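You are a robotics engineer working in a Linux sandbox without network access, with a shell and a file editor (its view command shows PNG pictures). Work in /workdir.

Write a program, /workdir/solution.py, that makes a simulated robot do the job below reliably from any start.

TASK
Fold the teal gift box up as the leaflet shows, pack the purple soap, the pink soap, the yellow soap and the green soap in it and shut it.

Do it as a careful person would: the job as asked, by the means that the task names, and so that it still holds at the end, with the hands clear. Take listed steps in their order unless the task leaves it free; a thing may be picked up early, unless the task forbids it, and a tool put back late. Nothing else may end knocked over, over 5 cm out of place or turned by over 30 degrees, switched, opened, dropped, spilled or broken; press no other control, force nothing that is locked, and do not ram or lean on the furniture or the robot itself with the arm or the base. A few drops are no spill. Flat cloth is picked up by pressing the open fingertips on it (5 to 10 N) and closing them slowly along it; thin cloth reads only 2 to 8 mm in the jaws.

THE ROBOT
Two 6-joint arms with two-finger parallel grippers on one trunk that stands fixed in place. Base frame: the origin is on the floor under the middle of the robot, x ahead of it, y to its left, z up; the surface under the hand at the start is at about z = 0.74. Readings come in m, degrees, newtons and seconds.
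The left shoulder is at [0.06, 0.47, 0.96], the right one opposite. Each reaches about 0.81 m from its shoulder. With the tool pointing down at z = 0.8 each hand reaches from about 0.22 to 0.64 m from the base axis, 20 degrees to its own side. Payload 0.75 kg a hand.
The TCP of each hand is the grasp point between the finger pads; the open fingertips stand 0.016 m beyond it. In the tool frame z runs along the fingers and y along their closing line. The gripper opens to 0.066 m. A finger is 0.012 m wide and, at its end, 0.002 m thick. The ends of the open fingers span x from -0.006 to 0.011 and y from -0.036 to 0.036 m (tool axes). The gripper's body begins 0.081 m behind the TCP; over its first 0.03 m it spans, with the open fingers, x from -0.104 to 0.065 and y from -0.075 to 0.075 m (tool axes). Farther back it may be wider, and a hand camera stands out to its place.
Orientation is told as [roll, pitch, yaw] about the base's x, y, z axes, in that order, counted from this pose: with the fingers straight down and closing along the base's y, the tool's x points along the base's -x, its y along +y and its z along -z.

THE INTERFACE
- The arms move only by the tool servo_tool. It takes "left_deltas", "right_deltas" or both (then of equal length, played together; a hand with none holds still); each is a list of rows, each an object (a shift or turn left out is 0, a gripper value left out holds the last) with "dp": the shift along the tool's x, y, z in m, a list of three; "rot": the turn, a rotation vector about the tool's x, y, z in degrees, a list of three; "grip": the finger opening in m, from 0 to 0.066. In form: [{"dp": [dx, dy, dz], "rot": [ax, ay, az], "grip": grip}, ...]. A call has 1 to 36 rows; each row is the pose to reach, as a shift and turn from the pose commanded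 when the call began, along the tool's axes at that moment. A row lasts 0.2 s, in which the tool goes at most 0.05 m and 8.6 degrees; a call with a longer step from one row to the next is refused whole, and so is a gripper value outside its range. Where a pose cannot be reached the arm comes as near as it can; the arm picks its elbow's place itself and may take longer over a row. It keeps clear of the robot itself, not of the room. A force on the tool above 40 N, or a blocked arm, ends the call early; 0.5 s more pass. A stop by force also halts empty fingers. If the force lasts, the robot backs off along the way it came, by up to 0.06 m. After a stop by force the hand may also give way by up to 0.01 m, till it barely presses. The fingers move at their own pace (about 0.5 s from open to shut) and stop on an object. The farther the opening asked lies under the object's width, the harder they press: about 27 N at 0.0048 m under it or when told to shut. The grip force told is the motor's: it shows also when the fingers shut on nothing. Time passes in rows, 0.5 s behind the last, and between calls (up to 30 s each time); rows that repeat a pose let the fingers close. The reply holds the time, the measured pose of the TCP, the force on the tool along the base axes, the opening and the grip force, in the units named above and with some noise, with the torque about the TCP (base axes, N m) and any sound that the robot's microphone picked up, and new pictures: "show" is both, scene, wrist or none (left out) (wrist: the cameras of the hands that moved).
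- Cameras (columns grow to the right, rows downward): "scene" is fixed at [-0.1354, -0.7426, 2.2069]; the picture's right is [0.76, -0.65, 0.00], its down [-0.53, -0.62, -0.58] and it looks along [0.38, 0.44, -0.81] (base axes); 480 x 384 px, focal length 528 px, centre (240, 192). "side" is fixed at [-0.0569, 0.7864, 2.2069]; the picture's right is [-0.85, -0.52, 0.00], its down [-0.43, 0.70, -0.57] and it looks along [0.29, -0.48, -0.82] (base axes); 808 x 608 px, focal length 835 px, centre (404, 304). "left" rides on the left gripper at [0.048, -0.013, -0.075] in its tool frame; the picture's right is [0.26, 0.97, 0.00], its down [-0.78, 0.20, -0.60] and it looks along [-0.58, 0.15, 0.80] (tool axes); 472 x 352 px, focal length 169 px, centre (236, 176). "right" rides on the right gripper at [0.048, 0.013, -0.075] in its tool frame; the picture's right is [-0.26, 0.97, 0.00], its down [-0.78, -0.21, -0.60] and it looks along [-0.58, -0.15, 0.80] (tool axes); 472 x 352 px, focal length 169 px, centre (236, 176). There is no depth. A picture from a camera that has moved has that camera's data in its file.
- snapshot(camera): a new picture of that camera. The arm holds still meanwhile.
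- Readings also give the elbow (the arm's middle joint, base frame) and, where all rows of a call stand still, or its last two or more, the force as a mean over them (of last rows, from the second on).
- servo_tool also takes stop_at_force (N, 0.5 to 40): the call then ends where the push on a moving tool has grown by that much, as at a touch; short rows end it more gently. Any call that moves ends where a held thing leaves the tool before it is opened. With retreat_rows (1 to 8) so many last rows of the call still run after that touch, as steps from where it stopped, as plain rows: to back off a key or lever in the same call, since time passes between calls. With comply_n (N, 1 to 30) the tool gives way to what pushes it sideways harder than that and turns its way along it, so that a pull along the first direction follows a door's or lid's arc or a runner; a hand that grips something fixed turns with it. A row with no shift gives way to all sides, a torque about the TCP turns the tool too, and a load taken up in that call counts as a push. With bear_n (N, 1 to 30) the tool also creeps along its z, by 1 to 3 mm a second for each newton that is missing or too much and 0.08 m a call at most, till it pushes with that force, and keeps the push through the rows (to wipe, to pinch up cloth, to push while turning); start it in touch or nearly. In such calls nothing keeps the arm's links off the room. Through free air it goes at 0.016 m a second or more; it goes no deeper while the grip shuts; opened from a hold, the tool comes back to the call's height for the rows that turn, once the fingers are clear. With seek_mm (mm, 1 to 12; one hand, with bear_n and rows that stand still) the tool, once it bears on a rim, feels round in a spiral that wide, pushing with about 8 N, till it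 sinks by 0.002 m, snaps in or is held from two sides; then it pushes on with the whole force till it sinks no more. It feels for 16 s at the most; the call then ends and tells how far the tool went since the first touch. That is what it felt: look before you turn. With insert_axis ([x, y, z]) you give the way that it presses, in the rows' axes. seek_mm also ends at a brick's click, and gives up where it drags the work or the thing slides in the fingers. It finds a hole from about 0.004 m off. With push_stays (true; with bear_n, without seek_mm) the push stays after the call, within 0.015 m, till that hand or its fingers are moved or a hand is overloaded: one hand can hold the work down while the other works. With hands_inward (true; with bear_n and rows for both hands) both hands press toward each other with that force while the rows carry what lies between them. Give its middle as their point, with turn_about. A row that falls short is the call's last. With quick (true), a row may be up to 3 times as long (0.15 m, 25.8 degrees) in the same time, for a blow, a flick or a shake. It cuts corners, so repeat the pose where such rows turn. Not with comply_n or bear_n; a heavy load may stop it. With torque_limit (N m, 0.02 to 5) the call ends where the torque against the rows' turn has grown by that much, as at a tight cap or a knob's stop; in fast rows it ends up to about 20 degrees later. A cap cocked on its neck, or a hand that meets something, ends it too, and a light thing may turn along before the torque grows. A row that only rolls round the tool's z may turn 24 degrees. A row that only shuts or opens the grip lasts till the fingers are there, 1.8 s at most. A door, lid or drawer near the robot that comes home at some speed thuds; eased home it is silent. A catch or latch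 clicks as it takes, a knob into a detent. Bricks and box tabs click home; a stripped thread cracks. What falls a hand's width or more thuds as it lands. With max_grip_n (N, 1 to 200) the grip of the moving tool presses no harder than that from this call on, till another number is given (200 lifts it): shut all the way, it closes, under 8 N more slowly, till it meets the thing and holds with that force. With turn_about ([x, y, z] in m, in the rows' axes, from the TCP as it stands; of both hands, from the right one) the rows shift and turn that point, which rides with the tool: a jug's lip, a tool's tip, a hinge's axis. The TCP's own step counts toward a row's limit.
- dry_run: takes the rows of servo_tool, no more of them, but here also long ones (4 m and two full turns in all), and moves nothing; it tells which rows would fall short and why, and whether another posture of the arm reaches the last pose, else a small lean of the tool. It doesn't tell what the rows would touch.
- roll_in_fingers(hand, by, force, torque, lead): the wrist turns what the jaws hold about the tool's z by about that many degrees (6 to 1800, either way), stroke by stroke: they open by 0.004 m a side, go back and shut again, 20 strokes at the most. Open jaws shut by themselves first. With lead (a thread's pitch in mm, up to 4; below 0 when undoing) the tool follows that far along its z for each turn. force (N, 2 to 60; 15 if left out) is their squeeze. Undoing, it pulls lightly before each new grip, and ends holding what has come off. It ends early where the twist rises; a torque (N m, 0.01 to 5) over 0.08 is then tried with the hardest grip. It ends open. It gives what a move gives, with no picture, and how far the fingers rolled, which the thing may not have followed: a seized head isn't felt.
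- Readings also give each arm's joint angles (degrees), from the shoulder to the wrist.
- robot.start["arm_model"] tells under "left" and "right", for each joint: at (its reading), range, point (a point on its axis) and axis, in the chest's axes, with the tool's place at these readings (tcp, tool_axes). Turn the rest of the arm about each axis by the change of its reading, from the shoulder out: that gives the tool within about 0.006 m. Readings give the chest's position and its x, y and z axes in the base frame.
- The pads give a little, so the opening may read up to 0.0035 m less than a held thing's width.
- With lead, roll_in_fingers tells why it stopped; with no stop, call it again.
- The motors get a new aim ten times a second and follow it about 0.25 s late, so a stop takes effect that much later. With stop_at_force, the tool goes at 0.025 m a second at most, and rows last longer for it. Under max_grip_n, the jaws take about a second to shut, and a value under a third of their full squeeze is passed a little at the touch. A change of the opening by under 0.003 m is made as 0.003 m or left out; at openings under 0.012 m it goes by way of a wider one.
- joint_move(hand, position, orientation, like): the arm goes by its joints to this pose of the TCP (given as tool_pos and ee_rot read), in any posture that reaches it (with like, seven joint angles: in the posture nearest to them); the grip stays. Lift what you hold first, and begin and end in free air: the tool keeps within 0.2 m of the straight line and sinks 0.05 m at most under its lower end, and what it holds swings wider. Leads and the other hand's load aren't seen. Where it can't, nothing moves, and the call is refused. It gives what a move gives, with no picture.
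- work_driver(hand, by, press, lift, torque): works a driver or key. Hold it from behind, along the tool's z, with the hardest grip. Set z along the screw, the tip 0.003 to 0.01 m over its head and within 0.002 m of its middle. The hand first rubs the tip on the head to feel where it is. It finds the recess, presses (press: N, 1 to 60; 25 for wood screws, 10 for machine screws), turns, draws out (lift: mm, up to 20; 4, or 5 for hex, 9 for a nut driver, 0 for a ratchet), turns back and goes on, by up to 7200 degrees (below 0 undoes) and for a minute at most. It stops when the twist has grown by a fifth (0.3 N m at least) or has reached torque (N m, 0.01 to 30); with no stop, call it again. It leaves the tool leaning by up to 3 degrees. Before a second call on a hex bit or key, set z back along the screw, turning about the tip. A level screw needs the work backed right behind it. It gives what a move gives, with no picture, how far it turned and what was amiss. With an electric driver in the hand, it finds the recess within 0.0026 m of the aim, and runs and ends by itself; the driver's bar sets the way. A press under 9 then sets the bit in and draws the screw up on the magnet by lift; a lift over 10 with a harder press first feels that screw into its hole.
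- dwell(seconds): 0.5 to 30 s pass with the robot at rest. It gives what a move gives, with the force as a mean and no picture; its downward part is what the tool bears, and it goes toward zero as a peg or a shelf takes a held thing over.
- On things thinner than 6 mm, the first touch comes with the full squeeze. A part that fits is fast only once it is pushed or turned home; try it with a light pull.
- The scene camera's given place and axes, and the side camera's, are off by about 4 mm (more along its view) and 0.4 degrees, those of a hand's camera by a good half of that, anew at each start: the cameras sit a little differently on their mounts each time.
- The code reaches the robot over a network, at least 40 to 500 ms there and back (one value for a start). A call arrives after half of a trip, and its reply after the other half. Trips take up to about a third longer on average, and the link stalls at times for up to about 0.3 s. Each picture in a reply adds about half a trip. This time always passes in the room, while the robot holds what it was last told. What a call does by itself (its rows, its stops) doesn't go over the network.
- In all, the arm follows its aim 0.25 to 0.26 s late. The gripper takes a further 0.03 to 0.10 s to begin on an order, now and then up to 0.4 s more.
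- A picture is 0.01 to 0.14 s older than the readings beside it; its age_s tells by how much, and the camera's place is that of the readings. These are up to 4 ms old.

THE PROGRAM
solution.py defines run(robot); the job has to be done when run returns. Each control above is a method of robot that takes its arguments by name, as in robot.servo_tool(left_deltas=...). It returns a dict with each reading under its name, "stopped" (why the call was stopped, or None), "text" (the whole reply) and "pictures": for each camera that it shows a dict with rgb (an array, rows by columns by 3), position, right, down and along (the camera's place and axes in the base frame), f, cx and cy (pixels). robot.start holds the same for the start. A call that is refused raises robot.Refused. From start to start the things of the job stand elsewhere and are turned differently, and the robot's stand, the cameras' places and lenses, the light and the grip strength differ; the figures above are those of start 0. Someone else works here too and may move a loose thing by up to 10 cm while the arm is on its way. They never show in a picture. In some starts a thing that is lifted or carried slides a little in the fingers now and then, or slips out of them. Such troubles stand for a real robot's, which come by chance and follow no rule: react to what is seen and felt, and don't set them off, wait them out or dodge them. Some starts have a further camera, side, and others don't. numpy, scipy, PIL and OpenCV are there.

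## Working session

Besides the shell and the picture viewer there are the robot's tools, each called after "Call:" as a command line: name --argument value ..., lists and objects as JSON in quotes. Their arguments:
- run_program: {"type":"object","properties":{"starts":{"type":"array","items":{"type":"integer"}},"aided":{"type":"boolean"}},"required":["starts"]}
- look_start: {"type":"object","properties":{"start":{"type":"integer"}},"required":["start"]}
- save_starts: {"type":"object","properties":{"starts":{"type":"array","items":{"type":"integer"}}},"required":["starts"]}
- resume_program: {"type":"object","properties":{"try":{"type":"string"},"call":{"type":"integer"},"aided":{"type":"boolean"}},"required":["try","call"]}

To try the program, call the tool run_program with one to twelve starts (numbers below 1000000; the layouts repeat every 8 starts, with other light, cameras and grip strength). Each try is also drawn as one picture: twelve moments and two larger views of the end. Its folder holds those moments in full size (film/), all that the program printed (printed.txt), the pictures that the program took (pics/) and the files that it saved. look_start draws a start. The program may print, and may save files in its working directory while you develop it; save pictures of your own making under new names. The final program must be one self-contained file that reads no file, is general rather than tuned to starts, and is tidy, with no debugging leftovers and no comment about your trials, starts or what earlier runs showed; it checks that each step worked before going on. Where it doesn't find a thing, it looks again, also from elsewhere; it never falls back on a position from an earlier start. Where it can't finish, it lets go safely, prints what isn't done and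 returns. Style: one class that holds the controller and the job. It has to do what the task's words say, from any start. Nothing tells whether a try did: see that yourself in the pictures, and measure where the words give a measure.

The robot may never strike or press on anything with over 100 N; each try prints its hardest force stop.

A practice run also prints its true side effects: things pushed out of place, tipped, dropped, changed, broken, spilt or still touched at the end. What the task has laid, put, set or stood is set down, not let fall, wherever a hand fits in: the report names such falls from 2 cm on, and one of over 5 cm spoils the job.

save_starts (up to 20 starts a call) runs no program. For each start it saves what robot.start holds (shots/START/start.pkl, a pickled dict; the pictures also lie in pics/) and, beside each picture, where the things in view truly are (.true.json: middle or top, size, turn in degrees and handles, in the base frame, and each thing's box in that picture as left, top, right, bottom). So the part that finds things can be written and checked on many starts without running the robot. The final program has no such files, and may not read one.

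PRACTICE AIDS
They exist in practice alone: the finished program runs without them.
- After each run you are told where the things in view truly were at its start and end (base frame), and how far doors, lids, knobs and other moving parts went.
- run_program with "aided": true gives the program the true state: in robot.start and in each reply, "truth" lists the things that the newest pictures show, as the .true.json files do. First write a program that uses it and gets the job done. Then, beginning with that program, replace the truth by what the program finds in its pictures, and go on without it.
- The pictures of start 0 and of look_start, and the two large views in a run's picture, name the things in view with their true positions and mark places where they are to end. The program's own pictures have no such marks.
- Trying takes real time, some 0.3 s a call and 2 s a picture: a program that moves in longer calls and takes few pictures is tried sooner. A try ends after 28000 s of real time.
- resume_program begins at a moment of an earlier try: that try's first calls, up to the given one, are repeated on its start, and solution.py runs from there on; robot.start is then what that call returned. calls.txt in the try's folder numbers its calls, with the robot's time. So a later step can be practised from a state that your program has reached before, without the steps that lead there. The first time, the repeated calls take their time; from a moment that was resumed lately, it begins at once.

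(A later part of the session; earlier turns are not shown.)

```bash
cd /workdir; wc -l dev/p*.py; ls dev runs | head -150
```

```text
  192 dev/p0_head.py
  346 dev/p1_arm.py
  400 dev/p2_cal.py
  476 dev/p4_fold.py
    2 dev/part.py
 1416 total
dev:
base0.py
calan.py
calfit.py
dbg.py
dry.py
e1.py
e10.py
e11.py
e12.py
e13.py
e13a.py
e14.py
e15.py
e16.py
e17.py
e18.py
e19.py
e2.py
e20.py
e21.py
e22.py
e23.py
e24.py
e25.py
e26.py
e3.py
e4.py
e5.py
e6.py
e7.py
e8.py
e8a.py
e9.py
ed.py
final.py
fing.py
fingba.py
forces.py
from.py
from.sh
full.py
geo.py
kin.py
lagv.py
lg.py
lock1.py
lock2.py
lock3.py
mk.sh
model.py
old
old_p2_cal.txt
p0_head.py
p1_arm.py
p2_cal.py
p4_fold.py
part.py
q.py
relook.py
roll1.py
sec.py
stiff.py
stiff2.py
stiff3.py
stops.py
sv.py
topv.py
tv.py
v.py

runs:
002_start2
003_start5
004_start5
005_start5
006_start5
007_start5
008_start5
009_start5
010_start5
011_start5
012_start5
013_start5
014_start5
015_start5
016_start5
017_start5
018_start5
019_start5
020_start5
021_start5
022_start5
023_start5
024_start5
025_start5
026_start5
027_start5
028_start5
029_start5
030_start5
031_start5
032_start5
033_start5
034_start5
035_start5
036_start5
037_start5
038_start5
039_start5
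040_start5
041_start5
042_start5
043_start5
044_start5
045_start5
046_start5
047_start5
048_start5
049_start5
050_start5
051_start5
052_start5
053_start5
054_start5
055_start4
056_start4
057_start4
058_start4
059_start4
060_start4
061_start4
062_start4
063_start0
063_start1
063_start2
063_start3
064_start0
065_start0
065_start1
065_start2
065_start5
065_start6
065_start7
066_start0
067_start1
067_start2
067_start5
067_start6
067_start7
```

```bash
cd /workdir; cat dev/p0_head.py dev/p1_arm.py
```

```text
import re
from contextlib import suppress
from functools import partial

import cv2
import numpy as np
from scipy.ndimage import map_coordinates
from scipy.optimize import least_squares
from scipy.spatial.transform import Rotation

HANDS = ("left", "right")
SIGN = {"left": 1, "right": -1}
OTHER = {"left": "right", "right": "left"}
X, Y, Z = np.eye(3)
DOWN = np.diag([-1.0, 1.0, -1.0])  # tool axes at roll, pitch, yaw = 0
TIP = np.array([0.0015, 0.0, 0.016])  # middle of the fingertips, tool frame
OPEN = 0.066
CARD = 0.003
SOAP = np.array([0.062, 0.036, 0.018])
SOAP_HUES = {"purple": (240, 305), "pink": (315, 375), "yellow": (44, 75), "green": (100, 152)}
SLOTS = (0.073, 0.0245, -0.0245, -0.073)  # the soaps' places across the tray
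ANY = -90  # as a crease's least angle: any will do
NEAR_BODY = 0.24  # behind this x a hand may meet the robot's body
CLEAR = 0.21  # the folding needs the table free this far to both sides
STIFFNESS = np.array([0.75, 4.8, 5.0, 0.5, 0.9, 0.2])  # of the joints, N m per degree

# How far joint offsets (degrees), the box (m, degrees) and a single picture's camera (mm, degrees) may be off.
SURVEY_SPREAD = {"offset": [1, 1, 1, 3, 3, 3], "box": [0.01, 0.01, 0.003, 2], "camera": [1.2] * 3 + [0.25] * 3}
LOOK_SPREAD = {"offset": [0.2, 0.2, 0.2, 0.5, 0.5, 0.5], "box": [0.01, 0.01, 0.0002, 4], "camera": [0.3] * 3 + [0.1] * 3}

# Silhouette edges of the +y finger (tool frame, y counted from the jaw face).
FINGER_EDGES = np.array([
    [[-0.0012, 0.0001, 0.0160], [-0.0204, 0.0054, -0.0366]],
    [[-0.0018, 0.0002, 0.0150], [0.0040, 0.0001, 0.0165]],
    [[0.0074, 0.0034, 0.0186], [0.0174, 0.0222, -0.0284]],
    [[-0.0186, 0.0079, -0.0590], [-0.0186, 0.0079, -0.0694]]])

# Rolling the front wall: the far fingertip's x and z, the opening, the hand's lean back, its push ahead and down.
BEHIND_WALL = ((-0.145, 0.045, 0, 0), (-0.118, 0.055, 0, 8, 0.5), (-0.092, 0.074, 0.01, 10, 0.6),
               (-0.064, 0.081, 0.03, 12, 0.8), (-0.043, 0.078, 0.06, 15, 1.5, 0.5),
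               (-0.03, 0.067, 0.06, 22, 1.2, 1.5), (-0.022, 0.054, 0.045, 28, 1, 2))
BEHIND_CURL = ((-0.035, 0.03, OPEN, 6), (0.008, 0.037, OPEN, 6, 1.5), (0.002, 0.066, OPEN, 31, 1.5),
               (-0.022, 0.06, 0.04, 33, 1.5))
# The same, each after the angle by which the other hand leans its side out.
ROLL = ((8, -0.021, 0.052, 0.045, 28, 1, 2), (8, -0.019, 0.04, 0.044, 18, 1.2, 4), (7, -0.022, 0.028, 0.04, 8, 1, 5),
        (5.5, -0.03, 0.019, 0.031, 3, 1, 5), (3, -0.039, 0.015, 0.022, 0, 1, 5), (1.5, -0.047, 0.013, 0.013, 0, 1, 5))


def turn(axis, degrees):
    axis = np.asarray(axis, float)
    return Rotation.from_rotvec(np.radians(degrees) * axis / np.linalg.norm(axis)).as_matrix()


def from_vector(vector):
    return Rotation.from_rotvec(vector).as_matrix()


def to_vector(matrix):
    return Rotation.from_matrix(matrix).as_rotvec()


def mirrored(points):
    return [(x, -y) for x, y in points[::-1]]


def blank_panels():
    """The cut pattern in the box frame (x toward the lid, y to the left):
    name -> (parent, point on the crease, crease axis, outline)."""
    def whole(half):
        return half + mirrored(half)

    panels = {
        "base": (None, None, None, whole([(-0.0592, 0.1114), (0.0592, 0.1114)])),
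        "front": ("base", (-0.0592, 0), Y, whole([(-0.1002, 0.1114), (-0.0592, 0.1114)])),
        "top": ("front", (-0.1002, 0), Y, whole([(-0.1069, 0.109), (-0.1002, 0.109)])),
        "inner": ("top", (-0.1069, 0), Y, whole([(-0.145, 0.1067), (-0.1069, 0.109)])),
        "back": ("base", (0.0592, 0), -Y, whole([(0.0592, 0.1114), (0.1003, 0.1114)])),
        "lid": ("back", (0.1003, 0), -Y, whole([(0.1003, 0.108), (0.2087, 0.108)])),
        "tuck": ("lid", (0.2087, 0), -Y, whole([(0.2087, 0.1017), (0.2407, 0.091)]))}
    for hand, sign in SIGN.items():
        put = list if sign > 0 else mirrored
        side = hand + " side"
        ear = [(0.0557, 0.1145), (0.0557, 0.151), (0.086, 0.151), (0.106, 0.140), (0.106, 0.1145)]
        panels[side] = ("base", (0, sign * 0.1114), sign * X, put(
            [(-0.0557, 0.1114), (-0.0557, 0.1528), (0.0557, 0.1528), (0.0557, 0.1114)]))
        panels[hand + " front ear"] = (side, (-0.0557, 0), Y, put([(-x, y) for x, y in ear[::-1]]))
        panels[hand + " back ear"] = (side, (0.0557, 0), -Y, put(ear))
        panels[hand + " wing"] = ("lid", (0, sign * 0.107), sign * X, put(
            [(0.106, 0.107), (0.1123, 0.121), (0.1267, 0.1317), (0.1443, 0.140),
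             (0.189, 0.140), (0.2017, 0.107)]))
    return panels


def blank_map():
    """Each panel's number, from 1, on a 1 mm grid about the box frame's origin."""
    grid = np.zeros((1000, 1000), np.uint8)
    for number, (*_, outline) in enumerate(PANELS.values(), 1):
        cv2.fillPoly(grid, [np.round((np.array(outline)[:, ::-1] + 0.5) * 16000).astype(np.int32)], number, shift=4)
    return grid


def blank_rims():
    """Points round every panel: the panel's index, the point and the outward normal."""
    rims = []
    for index, (*_, outline) in enumerate(PANELS.values()):
        for start, end in zip(np.array(outline), np.roll(outline, -1, 0)):
            length = np.linalg.norm(end - start)
            along = (end - start) / length
            for point in start + np.arange(0.003, length - 0.002, 0.004)[:, None] * along:
                on_tab = point[0] < -0.14 and 0.04 < abs(point[1]) < 0.082
                if not on_tab:
                    rims.append((index, [*point, 0], [-along[1], along[0], 0]))
    return [np.array(column) for column in zip(*rims)]


PANELS = blank_panels()
BLANK = blank_map()
RIMS = blank_rims()


def panel_poses(folds):
    """Rotation and shift of each panel in the box frame for these crease angles."""
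    poses = {}
    for name, (parent, point, axis, _) in PANELS.items():
        if parent is None:
            poses[name] = (np.eye(3), np.zeros(3))
            continue
        rotation = turn(axis, folds.get(name, 0.0))
        pivot = np.array([*point, CARD / 2])
        outer, shift = poses[parent]
        poses[name] = (outer @ rotation, outer @ (pivot - rotation @ pivot) + shift)
    return poses


def placed_panels(box, folds):
    """Rotations and shifts of all panels in the base frame."""
    rotations, shifts = (np.array(column) for column in zip(*panel_poses(folds).values()))
    axes = turn(Z, box[3])
    return axes @ rotations, shifts @ axes.T + box[:3]


def rays_through(view, pixels):
    return np.concatenate([(pixels - view["centre"]) / view["f"], np.ones_like(pixels[..., :1])], -1) @ view["axes"]


def covered(view, pixels, panels):
    """Which of these pixels show the card."""
    rotations, shifts = panels
    eyes = np.einsum("pij,pi->pj", rotations, view["position"] - shifts)[:, None]
    ways = rays_through(view, pixels) @ rotations
    reach = (CARD / 2 - eyes[..., 2]) / (ways[..., 2] + 1e-12)
    cells = np.clip((eyes[..., :2] + reach[..., None] * ways[..., :2]) * 1000 + 500.5, 0, 999).astype(int)
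    return ((BLANK[cells[..., 0], cells[..., 1]] == np.arange(1, len(shifts) + 1)[:, None]) & (reach > 0)).any(0)


def project(view, points):
    local = (points - view["position"]) @ view["axes"].T
    depth = np.maximum(local[..., 2:], 1e-3)
    return view["centre"] + view["f"] * local[..., :2] / depth


def on_level(view, pixels, height):
    rays = rays_through(view, pixels)
    return view["position"] + rays * (height - view["position"][2]) / np.minimum(rays[..., 2:], -1e-3)


def profiles(image, pixels, normals, offsets):
    """The image sampled along a short line through each pixel."""
    at = pixels[:, None] + offsets[None, :, None] * normals[:, None] - 0.5
    return map_coordinates(image, [at[..., 1], at[..., 0]], order=1, cval=np.nan)


def peaks(score, offsets):
    """Height and sub-sample place of each row's highest peak."""
    rows = np.arange(len(score))
    best = score.argmax(1)
    inner = np.clip(best, 2, score.shape[1] - 3)
    height = score[rows, best] * (best == inner)
    near = np.arange(-2, 3)
    weight = np.maximum(score[rows[:, None], inner[:, None] + near] - 0.6 * height[:, None], 1e-9)
    return height, (weight * offsets[inner[:, None] + near]).sum(1) / weight.sum(1)


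def soften(residual, scale):
    """Residuals whose squares give a Cauchy loss."""
    return np.sign(residual) * scale * np.sqrt(np.log1p((residual / scale) ** 2))


class Trouble(Exception):
    """A step of the job did not work."""


class BoxPacker:
    def __init__(self, robot):
        self.robot = robot
        self.reading = robot.start
        self.chain = {hand: self.load_chain(robot.start["arm_model"][hand]) for hand in HANDS}
        self.offset = {hand: np.zeros(6) for hand in HANDS}  # true minus read joint angles
        self.calibrated = dict(self.offset)  # the offsets as the survey found them
        self.mount = {hand: np.zeros(6) for hand in HANDS}  # hand camera's error on its mount
        self.grip = {hand: robot.start[hand + "_gripper_width"] for hand in HANDS}
        self.aim, self.command, self.heading, self.goal = {}, {}, {}, {}
        self.adrift = set()  # the hands whose commanded pose is known only roughly
        self.lag_data = {hand: [] for hand in HANDS}
        self.lag = {hand: self.fit_lag(hand) for hand in HANDS}
        for hand in HANDS:
            self.command[hand] = self.read_pose(hand)
            self.resync(hand)
        self.box = np.array([0, 0, 0.74, 0.0])  # x, y, z of the floor panel's middle, and its yaw
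        self.folds = dict.fromkeys(PANELS, 0.0)  # the creases' angles
        self.edge = None  # x of the table's front edge
        self.soaps = {}  # x, y, z, yaw where each was last seen
        self.packed = {}  # the slot of each soap that is in the box
        self.carrier = None  # the hand that holds a soap

    # ---- arm kinematics ----

    def load_chain(self, model):
        used = [0, 1, 3, 4, 5, 6]
        chest = np.array(self.reading["chest position"])
        axis = np.array(model["axis"])[used]
        return {"at": np.array(model["at"])[used], "range": np.array(model["range"])[used],
                "point": np.array(model["point"])[used] + chest,
                "axis": axis / np.linalg.norm(axis, axis=1)[:, None],
                "tcp": np.array(model["tcp"]) + chest,
                "tool": Rotation.from_matrix(np.array(model["tool_axes"]).T).as_matrix()}

    def links(self, hand, joints):
        """TCP, tool axes, and a point and the axis of each joint."""
        chain = self.chain[hand]
        turns = from_vector(chain["axis"] * np.radians(joints - chain["at"])[:, None])
        rotation, shift, points, axes = np.eye(3), np.zeros(3), [], []
        for point, axis, local in zip(chain["point"], chain["axis"], turns):
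            points.append(rotation @ point + shift)
            axes.append(rotation @ axis)
            shift = rotation @ (point - local @ point) + shift
            rotation = rotation @ local
        return rotation @ chain["tcp"] + shift, rotation @ chain["tool"], np.array(points), np.array(axes)

    def solve_joints(self, hand, position, rotation, seed):
        """Joint angles near the seed for a TCP pose, and whether the arm can take them."""
        joints = np.array(seed, float)
        for _ in range(60):
            at, tool, points, axes = self.links(hand, joints)
            error = np.r_[position - at, to_vector(rotation @ tool.T)]
            if np.abs(error).max() < 1e-5:
                break
            jacobian = np.vstack([np.cross(axes, at - points).T, axes.T])
            step = np.degrees(np.linalg.solve(jacobian.T @ jacobian + 1e-6 * np.eye(6), jacobian.T @ error))
            joints += step * min(1.0, 15.0 / np.abs(step).max())
        low, high = self.chain[hand]["range"].T
        inside = np.all(joints > low + 3) and np.all(joints < high - 3) and joints[2] > 20
        return joints, bool(inside and np.abs(error).max() < 1e-3)

    def read_pose(self, hand):
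        rotation = Rotation.from_euler("xyz", self.reading[hand + "_ee_rot"], degrees=True).as_matrix()
        return np.array(self.reading[hand + "_tool_pos"]), rotation @ DOWN

    def read_joints(self, hand):
        coarse = np.array(self.reading[hand + "_joint angles"])[[0, 1, 3, 4, 5, 6]]
        return self.solve_joints(hand, *self.read_pose(hand), coarse)[0]

    def true_pose(self, hand, joints=None):
        joints = self.read_joints(hand) if joints is None else joints
        return self.links(hand, joints + self.offset[hand])[:2]

    # ---- soft joints: sag and friction are learned and fed forward ----

    def lag_terms(self, hand, joints, heading):
        """Per joint: its gravity load, the way it last moved, and a constant."""
        at, tool, points, axes = self.links(hand, joints)
        masses = [(1, 0.8, 0.3 * points[1] + 0.7 * points[2]), (2, 0.32, 0.4 * points[2] + 0.6 * points[3]),
                  (3, 0.41, 0.3 * points[3] + 0.7 * points[4]), (4, 0.12, 0.5 * (points[4] + points[5])),
                  (5, 0.75, at + tool @ [-0.012, 0, -0.105])]
        load = np.zeros(6)
        for last, mass, centre in masses:
            arm = np.cross(centre - points[:last + 1], -9.81 * mass * Z)
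            load[:last + 1] += (arm * axes[:last + 1]).sum(1)
        return np.stack([load, -heading, np.ones(6)], 1)

    def fit_lag(self, hand):
        prior = np.array([[0, 0.1, 0], [0.14, 0.75, 0], [0.11, 0.4, 0], [0, 0.15, 0], [0, 0.15, 0], [0, 0.15, 0]])
        spread = np.array([[0.01, 0.1, 0.2], [0.05, 0.3, 0.5], [0.05, 0.2, 0.3],
                           [0.2, 0.1, 0.2], [0.2, 0.1, 0.2], [0.01, 0.1, 0.2]])
        fitted = []
        for j in range(6):
            rows = [terms[j] / 0.15 for terms, _ in self.lag_data[hand][-25:]]
            values = [lag[j] / 0.15 for _, lag in self.lag_data[hand][-25:]]
            rows += list(np.diag(1 / spread[j]))
            values += list(prior[j] / spread[j])
            fitted.append(np.linalg.lstsq(np.array(rows), np.array(values), rcond=None)[0])
        return np.array(fitted)

    def resync(self, hand):
        """Go on from the measured pose."""
        self.aim[hand], self.heading[hand] = self.read_joints(hand), np.zeros(6)
        self.rebase(hand)

    def command_for(self, hand, joints, give=0.0):
        """The pose to command so that the joints come to these angles."""
        lag = (self.lag_terms(hand, joints, self.heading[hand]) * self.lag[hand]).sum(1)
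        return self.links(hand, joints + give - lag)[:2]

    def call(self, control, **arguments):
        try:
            reply = getattr(self.robot, control)(**arguments)
        except self.robot.Refused as refusal:
            for hand in HANDS:
                self.resync(hand)
            raise Trouble("the robot refused a move: %s" % refusal) from refusal
        if control not in ("snapshot", "dry_run"):
            self.reading = reply
        return reply

    def rows(self, hand, poses):
        origin, axes = self.command[hand]
        return [{"dp": (axes.T @ (position - origin)).tolist(), "rot": np.degrees(to_vector(axes.T @ rotation)).tolist(),
                 "grip": float(np.clip(grip, 0, OPEN))} for position, rotation, grip in poses]

    def clear_of_body(self, hand, poses):
        """The poses, moved ahead as far as the arm needs to keep off the robot's body."""
        for _ in range(4):
            if min(position[0] for position, _, _ in poses) > NEAR_BODY:
                break
            text = self.call("dry_run", **{hand + "_deltas": self.rows(hand, poses)})["text"]
            short = re.search(r"robot's body; short by ([\d.]+) m", text)
            if not short:
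                break
            poses = [(position + min(float(short.group(1)) + 0.001, 0.004) * X, *rest) for position, *rest in poses]
        return poses

    def play(self, tracks, hold=1, show="none", free=False, **options):
        """Run both hands' lists of (read joint angles, grip, the joints' give), one row each."""
        commands = {}
        for hand, track in tracks.items():
            commands[hand] = []
            for joints, grip, give in track:
                self.heading[hand] = np.clip(self.heading[hand] + (joints - self.aim[hand]) / 0.08, -1, 1)
                self.aim[hand], self.grip[hand] = joints, grip
                commands[hand].append((*self.command_for(hand, joints, give), grip))
            commands[hand] += commands[hand][-1:] * hold
        count, first = len(next(iter(commands.values()))), 0
        while first < count:
            parts = {hand: self.clear_of_body(hand, poses[first:first + 36]) for hand, poses in commands.items()}
            rows = {hand + "_deltas": self.rows(hand, poses) for hand, poses in parts.items()}
            reply = self.call("servo_tool", show=show if first + 36 >= count else "none", **rows, **options)
            if not reply["stopped"] and "out of reach" not in reply["text"]:
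                first += 36
                self.command.update({hand: poses[-1][:2] for hand, poses in parts.items()})
                continue
            for hand in HANDS if reply["stopped"] else list(commands):
                commands.setdefault(hand, [(*self.command[hand], self.grip[hand])] * count)
                self.command[hand] = self.read_pose(hand)
                self.adrift.add(hand)
            if "left the tool" not in str(reply["stopped"]):
                for hand in commands:
                    self.resync(hand)
                raise Trouble("the arm was " + (reply["stopped"] or "led out of reach"))
            first = min(first + int(re.search(r"row (\d+)", reply["stopped"]).group(1)), count - 1)
        if free:
            for hand in tracks:
                self.learn_lag(hand)
        return reply

    def learn_lag(self, hand):
        """Learn from a hand at rest in free air how it trails its command; after a stop, where that command is."""
        joints = self.read_joints(hand)
        lag = joints - self.solve_joints(hand, *self.command[hand], joints)[0]
        if hand in self.adrift:
            self.command[hand] = self.command_for(hand, joints)
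            self.adrift.remove(hand)
        elif np.abs(lag).max() < 4:
            self.lag_data[hand].append((self.lag_terms(hand, joints, self.heading[hand]), lag))
            self.lag[hand] = self.fit_lag(hand)

    def give(self, hand, joints, force):
        """By how much the joints give when the fingertips push with this force."""
        at, tool, points, axes = self.links(hand, joints)
        return np.cross(axes, at + tool @ TIP - points) @ force / STIFFNESS

    def tilt_and_roll(self, hand, start, goal):
        """The turn between two goals as a tilt and a roll, taken the way round that the wrist allows."""
        change = start[1].T @ goal[1]
        axis = np.cross(Z, change[:, 2])
        tilt = axis * np.arccos(np.clip(change[2, 2], -1, 1)) / (np.linalg.norm(axis) + 1e-12)
        roll = to_vector(from_vector(-tilt) @ change)[2]
        if abs(roll) > 1:
            joints = self.solve_joints(hand, goal[0], start[1] @ from_vector(tilt), start[4])[0]
            sense = np.sign(self.links(hand, joints)[3][5] @ goal[1][:, 2])
            if abs(joints[5] + sense * np.degrees(roll)) > 180:
                roll -= np.sign(roll) * 2 * np.pi
        return tilt, roll * Z

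    def follow(self, paths, step=0.025, swing=5.5, **options):
        """Lead the hands in step through lists of goals (true TCP position, rotation, grip, push)."""
        length = max(len(path) for path in paths.values())
        last = {hand: self.goal[hand] for hand in paths}
        tracks = {hand: [] for hand in paths}
        for index in range(length):
            goals = {hand: path[min(index, len(path) - 1)] for hand, path in paths.items()}
            tips = {hand: (last[hand][0] + last[hand][1] @ TIP, goals[hand][0] + goals[hand][1] @ TIP) for hand in paths}
            turns = {hand: self.tilt_and_roll(hand, last[hand], goals[hand]) for hand in paths}
            count = 1 + int(max(max(np.linalg.norm(tips[hand][1] - tips[hand][0]) / step,
                                    np.degrees(np.linalg.norm(sum(turns[hand]))) / swing,
                                    np.linalg.norm(goals[hand][3] - last[hand][3]) / 2.1) for hand in paths))
            for hand, (position, rotation, grip, push) in goals.items():
                _, from_rotation, from_grip, from_push, joints = last[hand]
                grip = from_grip if grip is None else grip
                for part in np.arange(1, count + 1) / count:
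                    axes = from_rotation @ from_vector(turns[hand][0] * part) @ from_vector(turns[hand][1] * part)
                    tip = tips[hand][0] + (tips[hand][1] - tips[hand][0]) * part
                    joints, possible = self.solve_joints(hand, tip - axes @ TIP, axes, joints)
                    if not possible:
                        raise Trouble("the %s hand cannot reach %s" % (hand, np.round(position, 3)))
                    give = self.give(hand, joints, from_push + (push - from_push) * part)
                    tracks[hand].append((joints - self.offset[hand], from_grip + (grip - from_grip) * part, give))
                last[hand] = (position, rotation, grip, push, joints)
        self.goal.update(last)
        return self.play(tracks, **options)

    def steer(self, paths, limit, **options):
        """Follow the paths goal by goal, and push up to limit harder where a soft waist joint gave way."""
        extra = {hand: np.zeros(3) for hand in paths}
        for goals in zip(*paths.values()):
            self.follow({hand: [(*goal[:3], goal[3] + extra[hand])] for hand, goal in zip(paths, goals)}, **options)
            for hand in paths:
                at, tool, points, axes = self.links(hand, self.aim[hand])
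                lever = np.cross(axes[0], at + tool @ TIP - points[0])
                force = extra[hand] + (self.aim[hand] - self.read_joints(hand))[0] * STIFFNESS[0] * lever / (lever @ lever)
                extra[hand] = force * min(1.0, limit / (np.linalg.norm(force) + 1e-9))
            self.report("steer")

    def rebase(self, hand):
        """Take the joints' present aim as the goal to go on from."""
        joints = self.aim[hand] + self.offset[hand]
        self.goal[hand] = (*self.links(hand, joints)[:2], self.grip[hand], np.zeros(3), joints)

    # ---- poses in the box frame, given for the left hand and mirrored for the right ----

    def box_frame(self, frame=None):
        frame = self.box if frame is None else frame
        return turn(Z, frame[3]), frame[:3]

    def pose(self, hand, tip, yaw=-90.0, lean=0.0, toward=90.0, grip=None, finger=0, push=(0, 0, 0), frame=None):
        """The goal that puts the fingertips' middle (or finger +1 or -1) at tip. The tool
        is turned by yaw, then its wrist leans by lean toward that compass direction."""
        mirror = np.diag([1.0, SIGN[hand], 1.0])
        rotation = turn(turn(Z, toward) @ Y, lean) @ turn(Z, yaw) @ DOWN
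        width = self.grip[hand] if grip is None else grip
        position = np.asarray(tip, float) - rotation @ (TIP + finger * width / 2 * Y)
        axes, origin = self.box_frame(frame)
        return origin + axes @ mirror @ position, axes @ mirror @ rotation @ mirror, grip, axes @ mirror @ push

    def tip(self, hand, finger=0):
        """Where the fingertips are now, in that hand's (mirrored) box frame."""
        position, rotation = self.true_pose(hand)
        width = self.reading[hand + "_gripper_width"]
        point = position + rotation @ (TIP + SIGN[hand] * finger * width / 2 * Y)
        axes, origin = self.box_frame()
        return axes.T @ (point - origin) * [1, SIGN[hand], 1]

    def headroom(self):
        """A height over the table that clears the box."""
        rotations, shifts = placed_panels(np.zeros(4), self.folds)
        return max(((rotations[RIMS[0], 2] * RIMS[1]).sum(1) + shifts[RIMS[0], 2]).max() + 0.028, 0.07)

    def raised(self, goal, height=None):
        """The goal without push, lifted till both open fingertips are that high over the table."""
        position, rotation, grip = goal[:3]
        lowest = (position + rotation @ TIP)[2] - abs(rotation[2, 1]) * OPEN / 2 - self.box[2]
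        height = self.headroom() if height is None else height
        return position + max(height - lowest, 0) * Z, rotation, grip, np.zeros(3)

    def travel(self, goals, height=None, **options):
        """Bring the hands to these goals by way of that height."""
        paths = {hand: [self.raised(self.goal[hand], height), self.raised(goal, height), goal]
                 for hand, goal in goals.items()}
        return self.follow(paths, free=True, **options)

    def both(self, goals, **options):
        """Lead both hands through the goals that a function gives for a hand."""
        return self.follow({hand: goals(hand) for hand in HANDS}, **options)

    def wait(self, seconds):
        self.call("dwell", seconds=seconds)

    def width(self, hand):
        return self.reading[hand + "_gripper_width"]

    def grasp(self, hands, force, least, most):
        """Shut the fingers with that force on something whose thickness lies between least and most."""
        self.follow({hand: [(*self.goal[hand][:2], 0.0, self.goal[hand][3])] for hand in hands}, hold=5, max_grip_n=force)
        self.check_grip(hands, least, most)

    def check_grip(self, hands, least, most):
        for hand in hands:
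            if not least < self.width(hand) < most:
                raise Trouble("the %s hand holds %.1f mm" % (hand, 1000 * self.width(hand)))

    def release(self, hands, width):
        self.follow({hand: [(*self.goal[hand][:2], width, np.zeros(3))] for hand in hands}, hold=2)

    def let_go(self, hand, height=None):
        self.follow({hand: [self.raised(self.goal[hand], -1), self.raised(self.goal[hand], height)]})

    def back_off(self):
        """Set down what is carried, ease off, open the fingers and draw both hands back the way that they point."""
        def draw(hand, shift, grip=None, **options):
            position, rotation = self.true_pose(hand)
            with suppress(Trouble):
                self.follow({hand: [(position + shift, rotation, grip, np.zeros(3))]}, step=0.01, **options)
        if self.carrier and self.width(self.carrier) > 0.012:
            draw(self.carrier, (0.008 - self.tip(self.carrier)[2]) * Z, stop_at_force=12)
        self.carrier = None
        for hand in HANDS:
            draw(hand, 0.0, min(self.width(hand) + 0.025, OPEN), hold=2)
        for hand in HANDS:
            draw(hand, -0.04 * self.goal[hand][1][:, 2])

    def reaches(self, hand, goal):
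        return self.solve_joints(hand, goal[0], goal[1], self.goal[hand][4])[1]

    def table(self):
        """The robot's own frame, at the table's height."""
        return self.box * [0, 0, 1, 0]

    def over_box(self, hand):
        """The pose from which the hand's camera sees the whole box."""
        return self.pose(hand, (0.38, 0.165, 0.17), -90, 35, grip=OPEN, frame=self.table())

    def over_side(self, hand):
        """The pose from which the hand's camera sees its side of the table."""
        return self.pose(hand, (0.42, 0.33, 0.19), -90, 15, grip=OPEN, frame=self.table())

    def rise_to(self, pose, hands=HANDS):
        """Lift the hands over everything and take them to that pose."""
        self.follow({hand: [self.raised(self.goal[hand], -1), self.raised(self.goal[hand], self.headroom() + 0.03), pose(hand)]
                     for hand in hands}, hold=2, free=True)
```

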